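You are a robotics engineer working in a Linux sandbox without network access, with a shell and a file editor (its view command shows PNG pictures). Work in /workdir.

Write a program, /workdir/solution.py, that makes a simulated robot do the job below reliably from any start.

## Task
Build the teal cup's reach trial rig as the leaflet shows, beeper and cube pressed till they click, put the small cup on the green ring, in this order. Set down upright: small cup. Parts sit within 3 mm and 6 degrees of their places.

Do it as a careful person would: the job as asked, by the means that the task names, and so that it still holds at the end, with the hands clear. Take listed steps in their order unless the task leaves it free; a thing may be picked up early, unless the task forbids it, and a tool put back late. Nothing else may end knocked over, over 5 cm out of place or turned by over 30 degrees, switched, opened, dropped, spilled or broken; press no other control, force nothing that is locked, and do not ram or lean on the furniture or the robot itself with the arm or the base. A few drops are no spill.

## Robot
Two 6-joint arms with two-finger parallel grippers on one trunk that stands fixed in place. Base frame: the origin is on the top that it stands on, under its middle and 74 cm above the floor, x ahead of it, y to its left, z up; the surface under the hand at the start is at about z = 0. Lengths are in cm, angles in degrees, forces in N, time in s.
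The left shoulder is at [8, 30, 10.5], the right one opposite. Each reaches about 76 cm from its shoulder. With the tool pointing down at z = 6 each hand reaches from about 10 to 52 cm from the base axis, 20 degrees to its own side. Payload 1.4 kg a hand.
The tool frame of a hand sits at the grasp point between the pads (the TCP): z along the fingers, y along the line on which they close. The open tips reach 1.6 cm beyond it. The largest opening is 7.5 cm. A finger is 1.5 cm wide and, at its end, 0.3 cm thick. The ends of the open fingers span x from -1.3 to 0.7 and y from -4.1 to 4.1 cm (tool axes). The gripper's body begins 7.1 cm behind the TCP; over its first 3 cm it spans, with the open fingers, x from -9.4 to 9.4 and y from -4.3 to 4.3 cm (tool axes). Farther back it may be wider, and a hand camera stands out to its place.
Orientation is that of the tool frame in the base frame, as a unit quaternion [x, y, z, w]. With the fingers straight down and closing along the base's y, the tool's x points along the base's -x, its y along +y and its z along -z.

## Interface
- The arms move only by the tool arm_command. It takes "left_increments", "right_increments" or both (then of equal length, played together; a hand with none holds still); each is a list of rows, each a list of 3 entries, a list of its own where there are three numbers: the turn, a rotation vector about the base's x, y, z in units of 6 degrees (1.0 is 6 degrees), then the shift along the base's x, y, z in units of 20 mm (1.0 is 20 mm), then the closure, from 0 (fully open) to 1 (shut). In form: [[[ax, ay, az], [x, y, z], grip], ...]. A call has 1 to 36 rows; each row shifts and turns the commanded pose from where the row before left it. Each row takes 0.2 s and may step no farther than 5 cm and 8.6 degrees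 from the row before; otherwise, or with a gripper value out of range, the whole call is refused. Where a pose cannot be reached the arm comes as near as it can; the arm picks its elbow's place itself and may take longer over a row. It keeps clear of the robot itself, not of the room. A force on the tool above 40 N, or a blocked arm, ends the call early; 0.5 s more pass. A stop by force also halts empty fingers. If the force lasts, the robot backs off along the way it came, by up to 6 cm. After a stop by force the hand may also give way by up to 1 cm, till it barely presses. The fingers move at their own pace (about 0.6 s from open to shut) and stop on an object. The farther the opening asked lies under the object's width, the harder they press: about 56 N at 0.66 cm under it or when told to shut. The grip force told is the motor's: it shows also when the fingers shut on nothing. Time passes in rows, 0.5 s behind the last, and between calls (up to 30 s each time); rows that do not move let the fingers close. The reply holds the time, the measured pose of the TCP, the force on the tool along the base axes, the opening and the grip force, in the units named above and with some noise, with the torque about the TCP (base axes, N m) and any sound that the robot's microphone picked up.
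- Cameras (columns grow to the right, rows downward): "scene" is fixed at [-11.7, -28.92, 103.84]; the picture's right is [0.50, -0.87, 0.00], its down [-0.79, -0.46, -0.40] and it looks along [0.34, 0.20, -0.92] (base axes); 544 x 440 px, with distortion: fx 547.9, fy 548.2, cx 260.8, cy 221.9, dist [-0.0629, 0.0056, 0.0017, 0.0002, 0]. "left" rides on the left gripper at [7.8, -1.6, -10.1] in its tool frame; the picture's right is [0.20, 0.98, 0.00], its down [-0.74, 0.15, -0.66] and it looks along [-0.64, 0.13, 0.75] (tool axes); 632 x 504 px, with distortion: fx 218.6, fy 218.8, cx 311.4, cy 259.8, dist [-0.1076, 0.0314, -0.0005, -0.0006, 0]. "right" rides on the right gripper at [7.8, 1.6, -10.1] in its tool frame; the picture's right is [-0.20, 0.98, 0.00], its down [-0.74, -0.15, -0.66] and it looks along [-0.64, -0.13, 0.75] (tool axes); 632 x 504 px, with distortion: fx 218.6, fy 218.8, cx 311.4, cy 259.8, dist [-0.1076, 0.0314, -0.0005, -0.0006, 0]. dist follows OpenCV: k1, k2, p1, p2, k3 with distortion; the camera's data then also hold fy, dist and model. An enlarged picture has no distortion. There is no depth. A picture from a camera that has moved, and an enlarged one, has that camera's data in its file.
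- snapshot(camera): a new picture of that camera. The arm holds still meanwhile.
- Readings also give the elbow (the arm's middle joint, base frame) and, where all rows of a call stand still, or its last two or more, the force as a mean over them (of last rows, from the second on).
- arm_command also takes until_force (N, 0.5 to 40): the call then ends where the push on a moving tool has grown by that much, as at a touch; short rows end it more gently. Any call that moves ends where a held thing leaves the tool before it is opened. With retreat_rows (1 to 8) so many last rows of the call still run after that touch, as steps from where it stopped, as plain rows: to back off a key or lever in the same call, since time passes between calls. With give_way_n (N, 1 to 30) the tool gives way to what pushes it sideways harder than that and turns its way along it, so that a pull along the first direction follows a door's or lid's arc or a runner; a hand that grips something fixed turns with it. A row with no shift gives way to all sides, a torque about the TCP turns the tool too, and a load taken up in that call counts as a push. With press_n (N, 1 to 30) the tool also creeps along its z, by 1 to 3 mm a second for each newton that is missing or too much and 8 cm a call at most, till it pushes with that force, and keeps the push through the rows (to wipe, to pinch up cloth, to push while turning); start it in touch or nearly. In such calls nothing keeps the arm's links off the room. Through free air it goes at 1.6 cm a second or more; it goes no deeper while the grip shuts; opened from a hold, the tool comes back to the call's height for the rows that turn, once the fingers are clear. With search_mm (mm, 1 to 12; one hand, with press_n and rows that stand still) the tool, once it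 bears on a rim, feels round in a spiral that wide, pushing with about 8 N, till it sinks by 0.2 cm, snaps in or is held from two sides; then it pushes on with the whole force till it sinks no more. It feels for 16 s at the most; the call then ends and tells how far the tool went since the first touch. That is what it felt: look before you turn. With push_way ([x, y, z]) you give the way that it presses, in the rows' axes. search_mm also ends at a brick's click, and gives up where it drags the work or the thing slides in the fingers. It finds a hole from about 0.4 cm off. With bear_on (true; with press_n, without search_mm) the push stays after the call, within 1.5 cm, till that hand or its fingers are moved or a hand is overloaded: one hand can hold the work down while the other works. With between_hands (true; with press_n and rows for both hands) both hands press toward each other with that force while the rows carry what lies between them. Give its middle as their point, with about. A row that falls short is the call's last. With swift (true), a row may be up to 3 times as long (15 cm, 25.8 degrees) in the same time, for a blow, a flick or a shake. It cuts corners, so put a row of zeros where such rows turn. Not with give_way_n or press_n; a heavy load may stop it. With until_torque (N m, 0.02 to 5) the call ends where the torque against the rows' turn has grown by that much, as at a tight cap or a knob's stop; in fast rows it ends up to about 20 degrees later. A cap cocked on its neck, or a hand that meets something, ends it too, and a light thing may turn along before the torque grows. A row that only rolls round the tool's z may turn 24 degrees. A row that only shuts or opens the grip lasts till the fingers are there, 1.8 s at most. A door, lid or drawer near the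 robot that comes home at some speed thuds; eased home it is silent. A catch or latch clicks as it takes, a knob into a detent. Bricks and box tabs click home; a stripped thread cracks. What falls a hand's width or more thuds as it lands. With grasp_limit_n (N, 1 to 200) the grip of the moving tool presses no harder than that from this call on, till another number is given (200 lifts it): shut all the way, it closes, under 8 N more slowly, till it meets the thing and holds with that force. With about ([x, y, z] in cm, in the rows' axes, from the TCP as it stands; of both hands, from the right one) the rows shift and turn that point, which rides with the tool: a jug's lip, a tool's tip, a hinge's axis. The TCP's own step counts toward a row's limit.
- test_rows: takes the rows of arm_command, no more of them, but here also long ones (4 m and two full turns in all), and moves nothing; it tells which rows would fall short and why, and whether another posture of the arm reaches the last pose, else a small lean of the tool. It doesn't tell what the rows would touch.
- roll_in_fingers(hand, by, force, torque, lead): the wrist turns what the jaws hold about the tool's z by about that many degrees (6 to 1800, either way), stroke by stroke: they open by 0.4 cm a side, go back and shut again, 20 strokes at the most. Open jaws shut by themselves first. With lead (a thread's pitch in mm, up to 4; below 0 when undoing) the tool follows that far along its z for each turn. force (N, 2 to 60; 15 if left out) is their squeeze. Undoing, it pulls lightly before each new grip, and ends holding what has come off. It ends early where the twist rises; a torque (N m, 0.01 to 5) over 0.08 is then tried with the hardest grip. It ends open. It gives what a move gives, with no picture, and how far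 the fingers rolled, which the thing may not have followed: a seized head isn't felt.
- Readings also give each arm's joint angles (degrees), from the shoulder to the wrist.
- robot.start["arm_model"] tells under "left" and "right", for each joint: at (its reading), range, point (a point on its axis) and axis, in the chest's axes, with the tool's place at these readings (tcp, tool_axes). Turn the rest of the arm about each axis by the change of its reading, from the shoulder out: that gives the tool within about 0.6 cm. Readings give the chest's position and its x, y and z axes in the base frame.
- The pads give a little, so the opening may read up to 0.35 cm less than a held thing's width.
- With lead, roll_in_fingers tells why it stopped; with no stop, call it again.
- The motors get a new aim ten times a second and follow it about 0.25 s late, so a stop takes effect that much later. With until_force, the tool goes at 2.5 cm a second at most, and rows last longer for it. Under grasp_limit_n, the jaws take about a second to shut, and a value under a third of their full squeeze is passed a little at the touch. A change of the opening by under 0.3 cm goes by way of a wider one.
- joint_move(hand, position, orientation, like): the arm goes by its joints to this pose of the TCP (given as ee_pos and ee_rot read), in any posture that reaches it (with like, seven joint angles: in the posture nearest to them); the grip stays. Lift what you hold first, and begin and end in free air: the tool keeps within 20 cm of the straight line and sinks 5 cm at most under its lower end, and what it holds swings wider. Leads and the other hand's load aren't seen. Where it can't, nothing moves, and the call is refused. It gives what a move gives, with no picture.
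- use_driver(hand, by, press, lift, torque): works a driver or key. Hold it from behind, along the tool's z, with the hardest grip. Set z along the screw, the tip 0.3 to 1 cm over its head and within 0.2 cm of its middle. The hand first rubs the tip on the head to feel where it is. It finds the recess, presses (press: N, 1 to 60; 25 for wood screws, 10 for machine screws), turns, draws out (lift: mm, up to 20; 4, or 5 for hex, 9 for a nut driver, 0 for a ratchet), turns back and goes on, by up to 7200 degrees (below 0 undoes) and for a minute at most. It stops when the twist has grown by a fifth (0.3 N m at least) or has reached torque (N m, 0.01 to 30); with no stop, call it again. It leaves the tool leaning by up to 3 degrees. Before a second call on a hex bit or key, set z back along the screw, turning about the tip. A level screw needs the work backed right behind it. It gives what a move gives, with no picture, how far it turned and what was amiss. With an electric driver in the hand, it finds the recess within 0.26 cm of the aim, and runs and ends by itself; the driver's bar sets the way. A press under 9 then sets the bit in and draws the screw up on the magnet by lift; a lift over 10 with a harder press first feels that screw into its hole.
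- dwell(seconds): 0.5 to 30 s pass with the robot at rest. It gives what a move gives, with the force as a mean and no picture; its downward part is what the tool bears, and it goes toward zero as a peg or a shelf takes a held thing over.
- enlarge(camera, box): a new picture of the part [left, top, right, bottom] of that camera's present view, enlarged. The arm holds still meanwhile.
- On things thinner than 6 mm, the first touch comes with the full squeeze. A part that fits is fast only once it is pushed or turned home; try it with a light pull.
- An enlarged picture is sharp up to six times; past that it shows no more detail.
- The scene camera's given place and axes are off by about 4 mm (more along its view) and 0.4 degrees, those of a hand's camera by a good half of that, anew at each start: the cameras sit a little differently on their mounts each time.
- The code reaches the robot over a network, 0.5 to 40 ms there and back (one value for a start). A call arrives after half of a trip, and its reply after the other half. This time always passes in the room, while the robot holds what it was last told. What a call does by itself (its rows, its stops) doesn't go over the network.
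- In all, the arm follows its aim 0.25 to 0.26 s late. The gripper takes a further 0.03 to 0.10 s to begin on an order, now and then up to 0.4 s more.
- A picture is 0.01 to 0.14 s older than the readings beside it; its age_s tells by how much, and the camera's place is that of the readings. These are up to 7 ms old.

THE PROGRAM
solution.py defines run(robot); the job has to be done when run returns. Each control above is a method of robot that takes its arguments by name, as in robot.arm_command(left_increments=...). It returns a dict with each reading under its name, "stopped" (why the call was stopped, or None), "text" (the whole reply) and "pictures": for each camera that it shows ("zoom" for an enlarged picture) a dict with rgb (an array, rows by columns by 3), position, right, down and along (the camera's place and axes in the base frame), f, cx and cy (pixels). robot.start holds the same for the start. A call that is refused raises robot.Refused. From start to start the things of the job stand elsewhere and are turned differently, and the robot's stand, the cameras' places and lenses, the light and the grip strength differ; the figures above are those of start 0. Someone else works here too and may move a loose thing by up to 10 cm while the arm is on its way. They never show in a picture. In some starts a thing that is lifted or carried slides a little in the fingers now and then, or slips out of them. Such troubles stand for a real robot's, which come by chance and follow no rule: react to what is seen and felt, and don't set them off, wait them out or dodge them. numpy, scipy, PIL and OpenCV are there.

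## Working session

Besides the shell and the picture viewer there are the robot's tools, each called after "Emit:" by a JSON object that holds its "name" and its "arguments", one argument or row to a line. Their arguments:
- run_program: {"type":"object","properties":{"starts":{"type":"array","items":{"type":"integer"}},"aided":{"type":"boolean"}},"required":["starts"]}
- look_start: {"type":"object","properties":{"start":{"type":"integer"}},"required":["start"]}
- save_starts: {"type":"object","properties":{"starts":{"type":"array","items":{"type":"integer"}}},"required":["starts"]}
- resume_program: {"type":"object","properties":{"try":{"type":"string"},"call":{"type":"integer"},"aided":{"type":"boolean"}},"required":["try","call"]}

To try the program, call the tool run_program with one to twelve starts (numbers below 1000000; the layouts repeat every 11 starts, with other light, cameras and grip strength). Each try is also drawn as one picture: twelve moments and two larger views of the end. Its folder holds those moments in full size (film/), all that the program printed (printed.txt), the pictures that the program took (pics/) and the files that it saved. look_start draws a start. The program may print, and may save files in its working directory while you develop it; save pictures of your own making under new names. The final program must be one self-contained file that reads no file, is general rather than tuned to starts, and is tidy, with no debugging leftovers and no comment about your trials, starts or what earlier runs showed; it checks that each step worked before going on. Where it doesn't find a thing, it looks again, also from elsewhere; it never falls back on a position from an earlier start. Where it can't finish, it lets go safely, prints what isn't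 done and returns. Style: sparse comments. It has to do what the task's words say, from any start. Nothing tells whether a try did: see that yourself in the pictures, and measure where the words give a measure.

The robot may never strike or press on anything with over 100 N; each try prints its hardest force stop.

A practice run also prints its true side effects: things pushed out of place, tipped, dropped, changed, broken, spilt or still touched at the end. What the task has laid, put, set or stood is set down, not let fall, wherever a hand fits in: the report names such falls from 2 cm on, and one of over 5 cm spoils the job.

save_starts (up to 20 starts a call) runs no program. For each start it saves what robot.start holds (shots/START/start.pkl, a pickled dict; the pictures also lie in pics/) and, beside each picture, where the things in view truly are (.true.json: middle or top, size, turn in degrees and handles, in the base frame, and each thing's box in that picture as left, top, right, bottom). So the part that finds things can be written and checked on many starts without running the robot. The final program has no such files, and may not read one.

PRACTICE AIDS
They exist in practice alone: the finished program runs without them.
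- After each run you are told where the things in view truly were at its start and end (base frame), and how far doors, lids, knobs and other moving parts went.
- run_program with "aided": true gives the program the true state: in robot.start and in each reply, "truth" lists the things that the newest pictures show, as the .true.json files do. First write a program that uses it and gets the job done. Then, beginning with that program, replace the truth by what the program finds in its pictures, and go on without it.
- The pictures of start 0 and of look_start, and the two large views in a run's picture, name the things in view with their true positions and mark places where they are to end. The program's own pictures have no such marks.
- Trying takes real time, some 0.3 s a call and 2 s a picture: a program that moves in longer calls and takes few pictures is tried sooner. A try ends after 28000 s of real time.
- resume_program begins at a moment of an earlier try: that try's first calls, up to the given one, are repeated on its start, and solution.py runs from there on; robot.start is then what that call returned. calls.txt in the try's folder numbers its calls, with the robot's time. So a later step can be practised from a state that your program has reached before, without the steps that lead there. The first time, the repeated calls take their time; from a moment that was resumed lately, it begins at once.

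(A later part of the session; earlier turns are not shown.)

```bash
cd /workdir && cat src/a_geom.py src/b_shapes.py
```

```text
"""Builds the reach trial rig with the right arm, guided by model fits in its hand camera's pictures."""
from dataclasses import dataclass
from functools import partial

import cv2
import numpy as np
from scipy.ndimage import maximum_filter1d
from scipy.spatial import ConvexHull, KDTree
from scipy.spatial.transform import Rotation

DEG = np.pi / 180
UP = np.array([0.0, 0.0, 1.0])


class Trouble(Exception):
    """A step did not work out."""


class Lost(Exception):
    """A thing can't be got at any more."""


# ---------------------------------------------------------------- geometry

def frame(position=(0, 0, 0), yaw=0.0):
    T = np.eye(4)
    c, s = np.cos(yaw * DEG), np.sin(yaw * DEG)
    T[:2, :2] = [[c, -s], [s, c]]
    T[:3, 3] = position
    return T


def tool_frame(position, yaw=0.0, lean=0.0, roll=0.0):
    """Fingers down; a positive lean swings their tips away from the camera's side."""
    T = frame(position)
    T[:3, :3] = Rotation.from_euler("ZYX", [yaw, -lean, roll], degrees=True).as_matrix() * [-1, 1, -1]
    return T


def inverse(T):
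    return np.linalg.inv(T)


def apply(T, points):
    points = np.asarray(points, float)
    if T.ndim == 2:
        return points @ T[:3, :3].T + T[:3, 3]
    return (T[..., :3, :3] @ points[..., None])[..., 0] + T[..., :3, 3]


def turn(vector):
    """Rotation matrices for rotation vectors."""
    angle = norm(vector)[..., None, None] + 1e-12
    K = np.cross(np.eye(3), vector[..., None, :]) / angle
    return np.eye(3) + np.sin(angle) * K + (1 - np.cos(angle)) * K @ K


def nudged(T, twist):
    """T shifted by twist[:3] and turned about its own origin by twist[3:], both in the outer axes."""
    out = T + np.zeros(twist.shape[:-1] + (4, 4))
    out[..., :3, 3] += twist[..., :3]
    out[..., :3, :3] = turn(twist[..., 3:]) @ out[..., :3, :3]
    return out


def twist_between(A, B):
    R = B[..., :3, :3] @ np.swapaxes(A[..., :3, :3], -1, -2)
    vector = Rotation.from_matrix(R.reshape(-1, 3, 3)).as_rotvec().reshape(R.shape[:-1])
    return np.concatenate([B[..., :3, 3] - A[..., :3, 3], vector], -1)


def raised(T, height):
    return frame((0, 0, height)) @ T


def yaw_of(T):
    return np.arctan2(T[1, 0], T[0, 0]) / DEG


def tilt_of(T):
    return np.arccos(np.clip(T[2, 2], -1, 1)) / DEG


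def wrap(angle, period=360.0):
    return (angle + period / 2) % period - period / 2


def norm(v):
    return np.linalg.norm(v, axis=-1)


def spread(shift, turn):
    """Standard deviations of a twist, from cm and degrees."""
    return np.r_[np.broadcast_to(shift, 3), np.broadcast_to(turn, 3) * DEG]


# ---------------------------------------------------------------- shapes

PAINT = dict(
    wood=(205, 165, 100), board=(170, 125, 75), plate=(128, 125, 125), dark=(48, 46, 46), green=(55, 135, 55),
    blue=(50, 80, 180), white=(200, 195, 190), orange=(215, 100, 35), metal=(185, 175, 165), slot=(95, 88, 82),
    teal=(58, 122, 106), yellow=(215, 185, 7), lining=(170, 165, 155), hand=(48, 46, 46))
MATERIAL = {name: k for k, name in enumerate(PAINT)}
TONE_AXES = np.array([[0.2, 0.2, 0.2], [1.0, -1.0, 0.0], [0.45, 0.45, -0.9]], np.float32)


def tone(rgb):
    """Log brightness and two log colour ratios: differences of these don't depend on the light."""
    return np.log(np.asarray(rgb, np.float32) + 10) @ TONE_AXES.T


TONES = tone(list(PAINT.values()))


class Block:
    """A convex solid, given by its corners."""

    def __init__(self, corners, paint):
        self.corners = np.asarray(corners, float)
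        self.material = MATERIAL[paint]
        self.planes = np.unique(ConvexHull(self.corners).equations.round(6), axis=0)

    def hit(self, origin, rays):
        rate = rays @ self.planes[:, :3].T
        rate[np.abs(rate) < 1e-9] = 1e-9
        t = -(self.planes[:, :3] @ origin + self.planes[:, 3]) / rate
        entry = np.where(rate < 0, t, -np.inf)
        face, near = entry.argmax(1), entry.max(1)
        met = (near > 0) & (near < np.where(rate > 0, t, np.inf).min(1))
        return np.where(met, near, np.inf), self.planes[face, :3]

    def edges(self, eye, step):
        on = np.abs(self.corners @ self.planes[:, :3].T + self.planes[:, 3]) < 1e-4
        pairs = np.argwhere(np.triu(on.astype(int) @ on.T >= 2, 1))
        return [line(self.corners[i], self.corners[j], step) for i, j in pairs]


class Tube:
    """An upright tube, or a cylinder if it has no bore."""

    def __init__(self, x, y, bore, radius, z0, z1, paint):
        self.centre = np.array([x, y, 0.0])
        self.bore, self.radius, self.z0, self.z1 = bore, radius, z0, z1
        self.material = MATERIAL[paint]
        angles = np.arange(12) * np.pi / 6
        self.corners = np.array([[x + radius * np.cos(a), y + radius * np.sin(a), z] for a in angles for z in (z0, z1)])

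    def hit(self, origin, rays):
        o = origin - self.centre
        best, normal = np.full(len(rays), np.inf), np.zeros_like(rays)
        a, b = (rays[:, :2] ** 2).sum(1) + 1e-12, rays[:, :2] @ o[:2]
        for radius, side in ((self.radius, 1), (self.bore, -1)):
            if radius > 0:
                root = b * b - a * (o[:2] @ o[:2] - radius ** 2)
                t = (-b - side * np.sqrt(np.abs(root))) / a
                p = o + t[:, None] * rays
                met = (root > 0) & (t > 0) & (t < best) & (p[:, 2] > self.z0) & (p[:, 2] < self.z1)
                best[met], normal[met] = t[met], p[met] * [1, 1, 0] * side / radius
        for z, side in ((self.z1, 1), (self.z0, -1)):
            t = (z - o[2]) / np.where(np.abs(rays[:, 2]) < 1e-9, 1e-9, rays[:, 2])
            r = norm(o[:2] + t[:, None] * rays[:, :2])
            met = (t > 0) & (t < best) & (r >= self.bore) & (r <= self.radius)
            best[met], normal[met] = t[met], UP * side
        return best, normal

    def edges(self, eye, step):
        out = []
        for radius in filter(None, (self.bore, self.radius)):
            a = np.linspace(0, 2 * np.pi, max(16, int(2 * np.pi * radius / step)), endpoint=False)
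            outward = np.c_[np.cos(a), np.sin(a), 0 * a]
            out += [(self.centre + radius * outward + UP * z, np.cross(UP, outward)) for z in (self.z0, self.z1)]
        to_eye = (eye - self.centre)[:2]
        if norm(to_eye) > self.radius:
            for side in (1, -1):
                a = np.arctan2(to_eye[1], to_eye[0]) + side * np.arccos(self.radius / norm(to_eye))
                p = self.centre + self.radius * np.array([np.cos(a), np.sin(a), 0])
                out.append(line(p + UP * self.z0, p + UP * self.z1, step))
        return out


class Band(Tube):
    """A tube whose edges are too faint to be measured."""

    def edges(self, eye, step):
        return []


class Ring(Tube):
    """A level ring of round wire."""

    def __init__(self, x, y, z, radius, wire, paint):
        super().__init__(x, y, radius - wire, radius + wire, z - wire, z + wire, paint)
        self.middle, self.core, self.wire = np.array([x, y, z]), radius, wire

    def hit(self, origin, rays):
        t, normal = super().hit(origin, rays)
        near = np.flatnonzero(np.isfinite(t))
        for _ in range(14):
            p = origin + t[near, None] * rays[near] - self.middle
            out = p - p * [1, 1, 0] * self.core / norm(p[:, :2])[:, None]
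            t[near] += norm(out) - self.wire
        normal[near] = out / norm(out)[:, None]
        t[near[norm(out) > self.wire + 0.002]] = np.inf
        return t, normal

    def edges(self, eye, step):
        a = np.linspace(0, 2 * np.pi, int(2 * np.pi * self.core / step), endpoint=False)
        outward = np.c_[np.cos(a), np.sin(a), 0 * a]
        core, along = self.middle + self.core * outward, np.cross(UP, outward)
        across = np.cross(core - eye, along)
        return [(core + side * self.wire * across / norm(across)[:, None], along) for side in (-1, 1)]


def line(a, b, step):
    length = norm(b - a)
    count = max(1, int(round(length / step * min(1.0, (4.0 / length) ** 0.35))))
    if length < 0.2:
        count = 0
    shares = (np.arange(count) + 1.0) / (count + 1)
    return a + shares[:, None] * (b - a), np.tile((b - a) / length, (count, 1))


def box(x, y, size_x, size_y, z0, z1, paint):
    return Block([[x + a * size_x / 2, y + b * size_y / 2, z] for a in (-1, 1) for b in (-1, 1) for z in (z0, z1)], paint)


def collar(x, y, inner, outer, z0, z1, paint):
    wall, middle = (outer - inner) / 2, (outer + inner) / 4
    return ([box(x + s * middle, y, wall, outer, z0, z1, paint) for s in (-1, 1)]
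            + [box(x, y + s * middle, outer, wall, z0, z1, paint) for s in (-1, 1)])


def marker(yaw):
    """The white patches of the pattern on one side of the cube."""
    patches = np.array([(-2, 0, -1, 0), (-1, 0, 0, 1), (0, 1, -2, -1), (1, 2, -1, 1)]) * 0.427
    return [Block(apply(frame((0, 0, 1.76), yaw), [(x, y, z) for x in (1.8, 1.815) for y in p[:2] for z in p[2:]]), "white")
            for p in patches]


# Every thing has its origin in the middle of its underside; lengths are in cm.
PLATE_TOP, BOARD_TOP, SOCKET_TOP = 1.4, 0.8, 3.6
POST_X, POST_Y, POST_LENGTH = 8.0, 5.5, 11.0
BEEPER_SEAT, CUP_SEAT = (-6.0, -2.0), (4.0, -2.5)
KIT = {"post 1": (-8.5, -0.5), "post 2": (-2.0, -0.5), "cube": (3.5, -0.5), "beeper": (10.0, -0.5),
       "screen": (0.0, 6.0), "rail": (-1.0, -7.5)}
SHAPES = {
    "base": [box(0, 0, 21.92, 15.9, 0, PLATE_TOP, "plate"),
             Tube(*BEEPER_SEAT, 2.06, 2.44, PLATE_TOP, 2.0, "dark"),
             Ring(*CUP_SEAT, 1.63, 4.01, 0.31, "green"),
             *[b for s in (-1, 1) for b in collar(s * POST_X, POST_Y, 2.2, 3.06, PLATE_TOP, SOCKET_TOP, "dark")],
             *[box(s * POST_X, POST_Y, 2.2, 2.2, PLATE_TOP, 1.45, "dark") for s in (-1, 1)]],
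    "board": [box(0, 0, 24.96, 18.0, 0, BOARD_TOP, "board"),
              *[b for post in ("post 1", "post 2") for b in collar(*KIT[post], 2.36, 3.02, BOARD_TOP, 2.0, "board")],
              *[box(s * 5, KIT["screen"][1] + t * 0.7, 1.95, 0.8, BOARD_TOP, 2.4, "board") for s in (-1, 1) for t in (-1, 1)]],
    "beeper": [Tube(0, 0, 0, 1.96, 0, 2.34, "blue"), Tube(0, 0, 0, 1.39, 2.34, 2.37, "white")],
    "post": [box(0, 0, 0.8, 0.8, 0, POST_LENGTH - 0.02, "slot"), box(0, 0, 0.8, 0.8, POST_LENGTH - 0.02, POST_LENGTH, "metal"),
             *[box(a * 0.65, b * 0.65, 0.66, 0.66, 0, POST_LENGTH, "metal") for a in (-1, 1) for b in (-1, 1)]],
    "screen": [box(0, 0, 14.93, 0.43, 0.02, 7.56, "orange")],
    "rail": [box(0, 0, 18.93, 2.85, 1.03, 1.8, "dark"), box(0, 0, 0.95, 0.95, 1.8, 3.0, "dark"),
             *[box(s * 8.025, 0, 2.88, 2.85, 0, 1.03, "dark") for s in (-1, 1)]],
    "cube": [box(0, 0, 3.6, 3.6, 0, 3.58, "white"), *[b for yaw in range(0, 360, 90) for b in marker(yaw)],
             box(0, 0, 3.62, 2.56, 0.48, 3.04, "dark"), box(0, 0, 2.56, 3.62, 0.48, 3.04, "dark")],
    "cup": [Band(0, 0, 3.18, 3.31, 0, 3.03, "teal"), Tube(0, 0, 3.2, 3.312, 0.22, 0.38, "white"),
            Tube(0, 0, 3.18, 3.33, 3.03, 5.68, "yellow"), Tube(0, 0, 3.18, 3.31, 5.68, 8.08, "teal"),
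            Tube(0, 0, 3.16, 3.18, 0.2, 6.85, "lining"), Band(0, 0, 0, 3.16, 0.15, 0.3, "lining")],
}


# Sections of a finger in the tool frame: z, x of its front and back, y of its inside and outside from the jaw's plane.
FINGER = np.array([[1.56, 0.55, -0.5, 0.02, 0.26], [-1.13, 0.57, -3.0, 0.165, 0.78], [-5.2, 0.58, -7.0, 0.39, 2.42],
                   [-7.1, 0.58, -7.0, 0.39, 2.42]])


def hand_shape(opening, margin=0.0, paint="hand"):
    """The gripper in its tool frame: two tapered fingers, the body and the motor."""
    solids = [Block([[x, side * (opening / 2 + y), z + margin] for z, front, back, inner, outer in FINGER[k:k + 2]
                     for x in (front + margin, back - margin) for y in (inner - margin, outer + margin)], paint)
              for side in (-1, 1) for k in range(3)]
    return solids + [box(-4.1, 0, 10.6, 2 * max(4.8, opening / 2 + 2.6), -9.5, -6.0, "hand"), box(-4.4, 0, 6.6, 6.6, -18, -9.5, "hand")]


class Thing:
    """A rigid thing at an estimated pose. It moves along with its carrier: another thing, or "camera"."""

    def __init__(self, name, pose, solids=None, carrier=None):
        self.name, self.kind, self.pose, self.carrier = name, name.split()[0], pose, carrier
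        self.solids = solids or SHAPES[self.kind]
        corners = np.vstack([s.corners for s in self.solids])
        self.corners, self.low, self.high = corners[ConvexHull(corners).vertices], corners.min(0), corners.max(0)
        self.middle, self.radius = (self.low + self.high) / 2, norm(self.high - self.low) / 2
        self.strayed = False

    @property
    def place(self):
        return self.pose[:3, 3]

    @property
    def centre(self):
        return apply(self.pose, self.middle)

    @property
    def top(self):
        return apply(self.pose, self.corners)[:, 2].max()

    def tipped(self, tilt, yaw=0):
        """The move, in its own frame, that tips it over about its middle."""
        return nudged(frame(self.middle, yaw), np.r_[0, 0, 0, frame(yaw=yaw)[:3, 1] * tilt * DEG]) @ frame(-self.middle)

    def at_rest(self, tilt):
        """Its pose when it lies tipped over on the origin."""
        pose = self.tipped(tilt)
        return raised(pose, -apply(pose, self.corners)[:, 2].min())

    def levelled(self):
        """Its pose, turned about its middle till one of its axes is upright."""
        axis = self.pose[:3, np.abs(self.pose[2, :3]).argmax()]
        tilt = Rotation.align_vectors([UP * axis[2]], [axis])[0].as_rotvec()
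        return nudged(self.pose @ frame(self.middle), np.r_[0, 0, 0, tilt]) @ frame(-self.middle)


def cast(things, origin, rays):
    """Distance, material, normal and owner of what each unit ray meets first; the table lies behind it all."""
    distance = np.where(rays[:, 2] < -1e-3, -origin[2] / np.minimum(rays[:, 2], -1e-3), 1e3)
    material, owner = np.full(len(rays), MATERIAL["wood"]), np.full(len(rays), -1)
    normal = np.tile(UP, (len(rays), 1))
    for k, thing in enumerate(things):
        near = np.flatnonzero(norm(np.cross(rays, thing.centre - origin)) < thing.radius + 0.1)
        if not len(near):
            continue
        R = thing.pose[:3, :3]
        local_origin, local_rays = (origin - thing.place) @ R, rays[near] @ R
        for solid in thing.solids:
            t, n = solid.hit(local_origin, local_rays)
            met = t < distance[near]
            at = near[met]
            distance[at], material[at], normal[at], owner[at] = t[met], solid.material, n[met] @ R.T, k
    return distance, material, normal, owner
```

```bash
cd /workdir && cat src/c_vision.py
```

```text
# ---------------------------------------------------------------- fitting shapes to pictures

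class View:
    """A picture with its lens. The pose that goes with it is kept apart, since it is estimated."""

    def __init__(self, picture):
        self.rgb = np.asarray(picture["rgb"], np.float32)
        self.tones = tone(cv2.GaussianBlur(self.rgb, (0, 0), 0.6))
        self.size = np.array(self.rgb.shape[1::-1])
        self.focal = np.array([picture["f"], picture.get("fy") or picture["f"]], float)
        self.centre = np.array([picture["cx"], picture["cy"]], float)
        self.dist = np.zeros(5) if picture.get("dist") is None else np.asarray(picture["dist"], float)
        self.told = frame(picture["position"])
        axes = np.array([picture["right"], picture["down"], picture["along"]], float).T
        self.told[:3, :3] = Rotation.from_matrix(axes).as_matrix()

    def project(self, local):
        xy = local[..., :2] / np.maximum(local[..., 2:], 0.2)
        x, y = xy[..., 0], xy[..., 1]
        k1, k2, p1, p2, k3 = self.dist
        r2 = np.minimum(x * x + y * y, 6.0)
        radial = 1 + r2 * (k1 + r2 * (k2 + r2 * k3))
        bent = np.stack([x * radial + 2 * p1 * x * y + p2 * (r2 + 2 * x * x),
                         y * radial + p1 * (r2 + 2 * y * y) + 2 * p2 * x * y], -1)
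        return bent * self.focal + self.centre

    def inside(self, local, border=4):
        pixels = self.project(local)
        return (local[..., 2] > 2) & (pixels > border).all(-1) & (pixels < self.size - 1 - border).all(-1)


class Outline:
    """Points on the visible edges of some things in one view, with the change of tone to be expected across each."""

    def __init__(self, view, camera, things, fitted, gap=7.0):
        self.view = view
        eye, to_camera = camera[:3, 3], inverse(camera)
        parts = []
        for k in fitted:
            thing = things[k]
            step = np.clip(gap * norm(thing.centre - eye) / view.focal[0], 0.15, thing.radius / 4)
            local_eye = apply(inverse(thing.pose), eye)
            edges = [e for solid in thing.solids for e in solid.edges(local_eye, step)]
            local = np.vstack([e[0] for e in edges])
            parts.append((local, apply(thing.pose, local), np.vstack([e[1] for e in edges]) @ thing.pose[:3, :3].T,
                          np.full(len(local), k)))
        local, points, tangents, owner = (np.concatenate(p) for p in zip(*parts))
        reach = norm(points - eye)
        rays = (points - eye) / reach[:, None]
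        across = np.cross(rays, tangents)
        keep = view.inside(apply(to_camera, points)) & (norm(across) > 0.15)
        keep[keep] = cast(things, eye, rays[keep])[0] > reach[keep] - 0.06
        local, points, tangents, owner, rays = local[keep], points[keep], tangents[keep], owner[keep], rays[keep]
        across = across[keep] / norm(across[keep])[:, None]
        depth, material, normal, _ = zip(*(cast(things, eye, rays + s * across / view.focal[0]) for s in (-1, 1)))
        shade = [np.c_[0.27 * (np.maximum(n[:, 2], 0) - 1), np.zeros((len(n), 2))] for n in normal]
        change = TONES[material[1]] + shade[1] - TONES[material[0]] - shade[0]
        same = material[0] == material[1]
        crease = ((normal[0] * normal[1]).sum(1) < 0.5) | (np.abs(depth[0] - depth[1]) > 0.6)
        unsigned = norm(change) < 0.15
        keep = (~same | crease) & (material[0] != MATERIAL["hand"]) & (material[1] != MATERIAL["hand"])
        keep &= ~unsigned | (material[0] == MATERIAL["metal"]) | (material[1] == MATERIAL["metal"])
        change[unsigned] = [0.2, 0, 0]
        self.local, self.owner, self.change, self.unsigned = local[keep], owner[keep], change[keep], unsigned[keep]
        mirror = [(m == MATERIAL["metal"]) & (n[:, 2] < 0.5) for m, n in zip(material, normal)]
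        self.dimming = ((1.0 * mirror[0] - mirror[1]) * ~np.isin(material, [MATERIAL["slot"], MATERIAL["dark"]]).any(0))[keep]
        self.weight = np.where(same, 0.35, np.clip(norm(change) / 0.45, 0.35, 1.0))[keep]
        seen = apply(to_camera, points[keep])
        pixels = view.project(seen)
        along = view.project(seen + 0.01 * tangents[keep] @ camera[:3, :3]) - pixels
        self.along = along / norm(along)[:, None]
        self.normal = self.along[:, ::-1] * [-1, 1]
        side = view.project(seen + 0.01 * across[keep] @ camera[:3, :3]) - pixels
        self.normal *= np.sign((side * self.normal).sum(1))[:, None]
        self.locate(camera, things)

    def locate(self, camera, things):
        """Pixels of the points, and how they move with the points."""
        self.points = np.zeros_like(self.local)
        for k in np.unique(self.owner):
            self.points[self.owner == k] = apply(things[k].pose, self.local[self.owner == k])
        seen = apply(inverse(camera), self.points)
        self.pixels = self.view.project(seen)
        self.slope = np.stack([self.view.project(seen + 1e-3 * axis) - self.pixels for axis in camera[:3, :3]], -1) / 1e-3

    def strips(self, image, reach, sideways):
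        offsets = np.arange(-reach, reach + 1)
        at = (self.pixels[:, None, None] + sideways[:, None, None] * self.along[:, None, None]
              + offsets[:, None] * self.normal[:, None, None]).astype(np.float32)
        flat = at.reshape(-1, len(offsets), 2)
        rows = [cv2.remap(image, part, None, cv2.INTER_LINEAR, borderMode=cv2.BORDER_REPLICATE)
                for part in np.array_split(flat, len(flat) // 30000 + 1)]
        return np.concatenate(rows).reshape(at.shape[:3] + (3,))

    def response(self, strips):
        """How well each place on the strips shows the expected edge: 1 is its full contrast.

        Upright metal may mirror the table, and then it only dims it.
        """
        step = strips[..., 3:, :] - strips[..., :-3, :]
        step = (step[..., 1:, :] + step[..., :-1, :]) / 2
        size = norm(self.change)[:, None, None]
        match = np.einsum("nabc,nc->nab", step, self.change.astype(np.float32)) / size
        match[self.unsigned] = np.abs(match[self.unsigned])
        stray = np.sqrt(np.maximum((step ** 2).sum(-1) - match ** 2, 0))
        dimming = self.dimming[:, None, None]
        return np.maximum((match - 0.35 * stray) / size, np.where(dimming, dimming * step[..., 0] / 0.35, -1))

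    def field(self, reach):
        """Edge evidence around each point, for trying many poses at once."""
        self.stride = max(3, reach // 6)
        sideways = np.arange(-(reach // self.stride), reach // self.stride + 1) * float(self.stride)
        response = self.response(self.strips(self.view.tones, reach + 2, sideways))
        crest = response >= maximum_filter1d(response, 3, axis=-1)
        return (np.clip((response - 0.1) / 0.35, 0, 1) * crest).astype(np.float32)

    def match(self, reach):
        """Picks the likeliest edge across each point, to a fraction of a pixel."""
        sideways = np.array([-1.5, 0.0, 1.5])
        response = self.response(self.strips(self.view.tones, reach + 4, sideways).mean(1, keepdims=True))[:, 0]
        offsets = np.arange(-reach - 2, reach + 3)
        crest = (response >= maximum_filter1d(response, 3, axis=-1)) & (np.abs(offsets) <= reach)
        merit = np.clip(response - 0.1, 0, 0.7) * crest * np.exp(-(offsets / (reach + 1.0)) ** 2)
        best, rows = np.clip(merit.argmax(1), 2, len(offsets) - 3), np.arange(len(merit))
        self.quality = np.clip((response[rows, best] - 0.12) / 0.25, 0, 1) * (merit.max(1) > 0)
        raw = self.strips(self.view.rgb, reach + 4, sideways).mean(1)
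        around = raw[rows[:, None], best[:, None] + np.arange(5 + 2) - 1]
        direction = around[:, 5] - around[:, 1]
        rise = np.einsum("nkc,nc->nk", np.diff(around, axis=1), direction)
        rise = np.maximum(rise - 0.3 * rise.max(1, keepdims=True), 0) + 1e-6
        fine = (rise * (np.arange(6) - 2.5)).sum(1) / rise.sum(1)
        self.target = self.pixels + (offsets[best] + fine)[:, None] * self.normal

    def error(self):
        return ((self.target - self.pixels) * self.normal).sum(1)


class Fit:
    """Adjusts a camera's pose and the poses of things until their edges lie on those in the camera's pictures.

    shared maps "camera" and some things to 6 x n matrices: their twists for n common errors of one sigma.
    own maps things to such matrices, or just sigmas, for errors of their own.
    Things that are not in used only hide others.
    """

    def __init__(self, views, camera, things, used, shared, own):
        self.views, self.things = views, things
        self.used = [k for k, thing in enumerate(things) if thing in used]
        self.first = {"camera": camera, **{thing: thing.pose for thing in things}}
        own = {key: np.diag(m) if m.ndim == 1 else m for key, m in own.items()}
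        own = {key: m[:, m.any(0)] for key, m in own.items()}
        self.common = start = max([m.shape[1] for m in shared.values()], default=0)
        size = start + sum(m.shape[1] for m in own.values())
        self.doubt = {key: np.zeros((6, size)) for key in {**shared, **own}}
        for key, matrix in shared.items():
            self.doubt[key][:, :self.common] = matrix
        for key, matrix in own.items():
            self.doubt[key][:, start:start + matrix.shape[1]] = matrix
            start += matrix.shape[1]
        self.found, self.information = [], np.eye(size)
        self.set(np.zeros(size))

    def set(self, state):
        self.state = state
        moved = {key: nudged(pose, self.doubt[key] @ state) if key in self.doubt else pose for key, pose in self.first.items()}
        self.camera = moved["camera"]
        for thing in self.things:
            by = thing.carrier
            thing.pose = moved[thing] if by not in moved else moved[by] @ inverse(self.first[by]) @ moved[thing]

    def undo(self):
        self.set(0 * self.state)

    def jacobian(self, outline, direction):
        pull = np.einsum("ni,nij->nj", direction, outline.slope)
        J = np.zeros((len(pull), len(self.state)))
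        for key, matrix in self.doubt.items():
            along = np.array([key in (thing, thing.carrier) for thing in self.things])[outline.owner]
            rows, pivot, sign = (~along, self.camera[:3, 3], -1) if key == "camera" else (along, key.place, 1)
            J[rows] += sign * np.c_[pull[rows], np.cross(outline.points[rows] - pivot, pull[rows])] @ matrix
        return J

    def search(self, tries=3000):
        """A particle search over all that is in doubt, in the first view."""
        outline = Outline(self.views[0], self.camera, self.things, self.used, 10.0)
        if len(outline.owner) < 8:
            return self
        across, along = (self.jacobian(outline, d) for d in (outline.normal, outline.along))
        sigma = np.percentile(norm(across), 80)
        _, effect, basis = np.linalg.svd(across, full_matrices=False)
        basis = basis[:max(1, (effect > 0.3 * len(across) ** 0.5).sum())]
        across, along = ((J @ basis.T).astype(np.float32) for J in (across, along))
        reach = int(np.clip(3 * sigma + 3, 6, 70))
        field = outline.field(reach)
        rows = np.arange(len(field)) * field[0].size
        random = np.random.default_rng(1)
        states = random.normal(size=(tries, len(basis))) * 1.2
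        states[0] = 0
        scale = 0.4
        while True:
            slack = max(1.0, sigma * scale * 0.7)
            pooled = cv2.GaussianBlur(maximum_filter1d(field, 2 * int(round(slack)) + 1, axis=-1).reshape(-1, field.shape[2]),
                                      (2 * int(slack) + 1, 1), 0).ravel()
            moves = states.astype(np.float32)
            i = np.clip(np.rint(moves @ along.T / outline.stride) + field.shape[1] // 2, 0, field.shape[1] - 1)
            j = np.clip(np.rint(moves @ across.T) + reach, 0, 2 * reach)
            score = pooled[rows + (i * field.shape[2] + j).astype(int)] @ outline.weight / outline.weight.sum()
            order = np.argsort(0.002 * (states ** 2).sum(1) - score)
            if sigma * scale < 0.7:
                break
            elite = states[order[:tries // 30]]
            states = np.repeat(elite, 20, axis=0)
            states = np.vstack([elite, states + random.normal(size=states.shape) * scale * random.uniform(0.3, 1, (len(states), 1))])
            scale *= 0.65
        self.set(self.state + states[order[0]] @ basis)
        return self

    def refine(self, reaches=(6, 4, 3, 2)):
        for reach in reaches:
            outlines = (Outline(view, self.camera, self.things, self.used) for view in self.views)
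            self.found = [outline for outline in outlines if len(outline.owner)]
            for outline in self.found:
                outline.match(reach)
            for _ in range(4):
                information, gradient = np.eye(len(self.state)), -self.state
                for outline in self.found:
                    J, error = self.jacobian(outline, outline.normal), outline.error()
                    weight = 0.5 * outline.weight * outline.quality / (1 + (error / (0.3 * reach)) ** 2) ** 1.5
                    information = information + J.T @ (J * weight[:, None])
                    gradient = gradient + J.T @ (weight * error)
                self.information = information
                self.set(self.state + np.linalg.solve(information, gradient))
                for outline in self.found:
                    outline.locate(self.camera, self.things)
        return self

    def support(self, thing, taken=None):
        """The share of a thing's expected edges that the pictures show, and how many were expected.

        Edges near the pixels in the tree taken don't count, since they would show without the thing too.
        """
        total = agreed = 0.0
        for outline in self.found:
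            rows = outline.owner == self.things.index(thing)
            if taken:
                rows &= taken.query(outline.pixels)[0] > 3
            total += outline.weight[rows].sum()
            agreed += (outline.weight * outline.quality * np.exp(-(outline.error() / 1.5) ** 2))[rows].sum()
        return agreed / max(total, 1e-6), total


def surface_marks(things):
    """Points spread over the visible faces of things, with their normals, materials and weights."""
    middle = np.mean([thing.centre for thing in things], axis=0)
    random, found = np.random.default_rng(2), []
    for way in ((0, 0.1, 1), (1, 0, 0.7), (-1, 0, 0.7), (0, 1, 0.7), (0, -1, 0.7)):
        eye = middle + 40 * np.array(way)
        aims = np.vstack([apply(t.pose, random.uniform(t.low, t.high, (900, 3))) for t in things]) - eye
        rays = aims / norm(aims)[:, None]
        distance, material, normal, owner = cast(things, eye, rays)
        found.append(np.c_[eye + distance[:, None] * rays, normal, material][owner >= 0])
    found = random.permutation(np.vstack(found))
    plain = [m for m in np.unique(found[:, 6]) if m not in (MATERIAL["slot"], MATERIAL["lining"])]
    kinds = [m for m in plain if (found[:, 6] == m).mean() > 0.03]
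    found = np.vstack([found[found[:, 6] == m][:120 // max(3, len(kinds))] for m in kinds])
    return found[:, :3], found[:, 3:6], found[:, 6].astype(int)


def paint_maps(view, camera, known, beneath):
    """How likely each pixel is to show each paint, judged against the table.

    Known things are left blank; those that may lie beneath others, only in their own paints.
    """
    grid = np.stack(np.meshgrid(np.arange(10, 42), np.arange(-70, 25), [0]), -1).reshape(-1, 3)
    seen = apply(inverse(camera), grid)
    column, row = view.project(seen[view.inside(seen)]).astype(int).T
    table = view.tones[row, column]
    table = table[(table[:, 2] > 0.25) & (table[:, 0] > np.percentile(table[:, 0], 40))] if len(table) > 50 else []
    tones = view.tones + (TONES[MATERIAL["wood"]] - np.median(table, axis=0) if len(table) > 20 else 0)
    leeway = [0.3, 0.16, 0.16] + np.abs(TONES) * [0, 0.15, 0.15]
    odds = np.stack([1 / (1 + (((tones - t) / w) ** 2).sum(-1)) ** 2 for t, w in zip(TONES, leeway)])
    maps = (odds / odds.max(0) * np.minimum(1, 6 * np.sqrt(odds))).astype(np.float32)
    streaks = cv2.morphologyEx(tones[..., 0].astype(np.float32), cv2.MORPH_GRADIENT, np.ones((7, 7)))
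    grey = maps[[MATERIAL[name] for name in ("white", "metal", "plate", "slot")]].max(0)
    maps[MATERIAL["metal"]] = grey * np.clip(streaks / 0.2, 0.15, 1)
    for thing, solid in ((thing, solid) for thing in known + beneath for solid in thing.solids):
        corners = apply(inverse(camera) @ thing.pose, solid.corners)
        if (corners[:, 2] > 1).all():
            for k in range(len(maps)) if thing in known else [solid.material]:
                cv2.fillConvexPoly(maps[k], cv2.convexHull(view.project(corners).astype(np.int32)), 0.15)
    return maps


def surroundings(pixels, gap):
    """Points all round stacks of pixels, that far outside their convex hulls."""
    angles = np.arange(12) * np.pi / 6
    ways = np.c_[np.cos(angles), np.sin(angles)].astype(np.float32)
    extremes = np.take_along_axis(pixels, (pixels @ ways.T).argmax(1)[..., None], 1) + gap[:, None, None] * ways
    return (extremes + np.roll(extremes, 1, axis=1)) / 2


def likely_poses(view, camera, maps, things, low, high, count):
    """Scored moves between low and high (x, y, height, two tilts, yaw) that best match a group of things to the paint maps.

    A single thing's paint must also end at its outline.
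    """
    points, normals, paints = surface_marks(things)
    random, first, n = np.random.default_rng(3), things[0], len(points)
    marks = np.vstack([points, apply(first.pose, first.corners)]).astype(np.float32)
    kinds = (paints[:, None] == np.unique(paints)).astype(np.float32)
    any_paint = maps[np.unique(paints)].max(0)

    def moves(states):
        turned = nudged(np.eye(4), states * [0, 0, 0, 0, 0, DEG])
        return nudged(turned @ frame(first.centre), states * [1, 1, 1, DEG, DEG, 0]) @ frame(-first.centre)

    def cells(pixels):
        return tuple(np.clip(pixels, 0, view.size - 1).astype(int).T[::-1].swapaxes(1, 2))

    def score(states):
        poses = (inverse(camera) @ moves(states)).astype(np.float32)
        turned = np.swapaxes(poses[:, :3, :3], 1, 2)
        seen = marks @ turned + poses[:, None, :3, 3]
        pixels, inside = view.project(seen), view.inside(seen, 1)
        facing = np.clip(-3 * (normals.astype(np.float32) @ turned * seen[:, :n]).sum(-1) / norm(seen[:, :n]), 0, 1)
        match = np.where(inside[:, :n], maps[(paints, *cells(pixels[:, :n]))], 0.15) * facing
        weight = 1 / (facing @ kinds + 6)
        total = (match @ kinds * weight).sum(1) / ((facing @ kinds * weight).sum(1) + 0.1)
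        if len(things) == 1:
            around = surroundings(pixels[:, n:], 1.5 + 0.25 * view.focal[0] / norm(seen[:, 0]))
            total *= 1 - 0.6 * any_paint[cells(around)].mean(1)
        return total

    states = random.uniform(low * [1, 1, 1, 0, 0, 1], high * [1, 1, 1, 0, 0, 1], (20000, 6))
    scores = np.concatenate([score(part) for part in np.array_split(states, 8)])
    for step in (1.2, 0.8, 0.5, 0.3, 0.3, 0.2, 0.15):
        best = np.argsort(-scores)[:300]
        tried = np.clip(states[best, None] + random.normal(size=(len(best), 12, 6)) * step * [1, 1, 0, 8, 8, 15], low, high)
        tried[:, 0] = states[best]
        results = (score(tried.reshape(-1, 6)) - 3e-4 * norm(tried[..., 3:5]).ravel() ** 2).reshape(len(best), -1)
        states, scores = tried[np.arange(len(best)), results.argmax(1)], results.max(1)
    chosen = []
    for k in np.argsort(-scores):
        if len(chosen) < count and scores[k] > 0.25 and all(norm(states[k, :2] - states[j, :2]) > 2 for j in chosen):
            chosen.append(k)
    return zip(scores[chosen], moves(states[chosen]))
```

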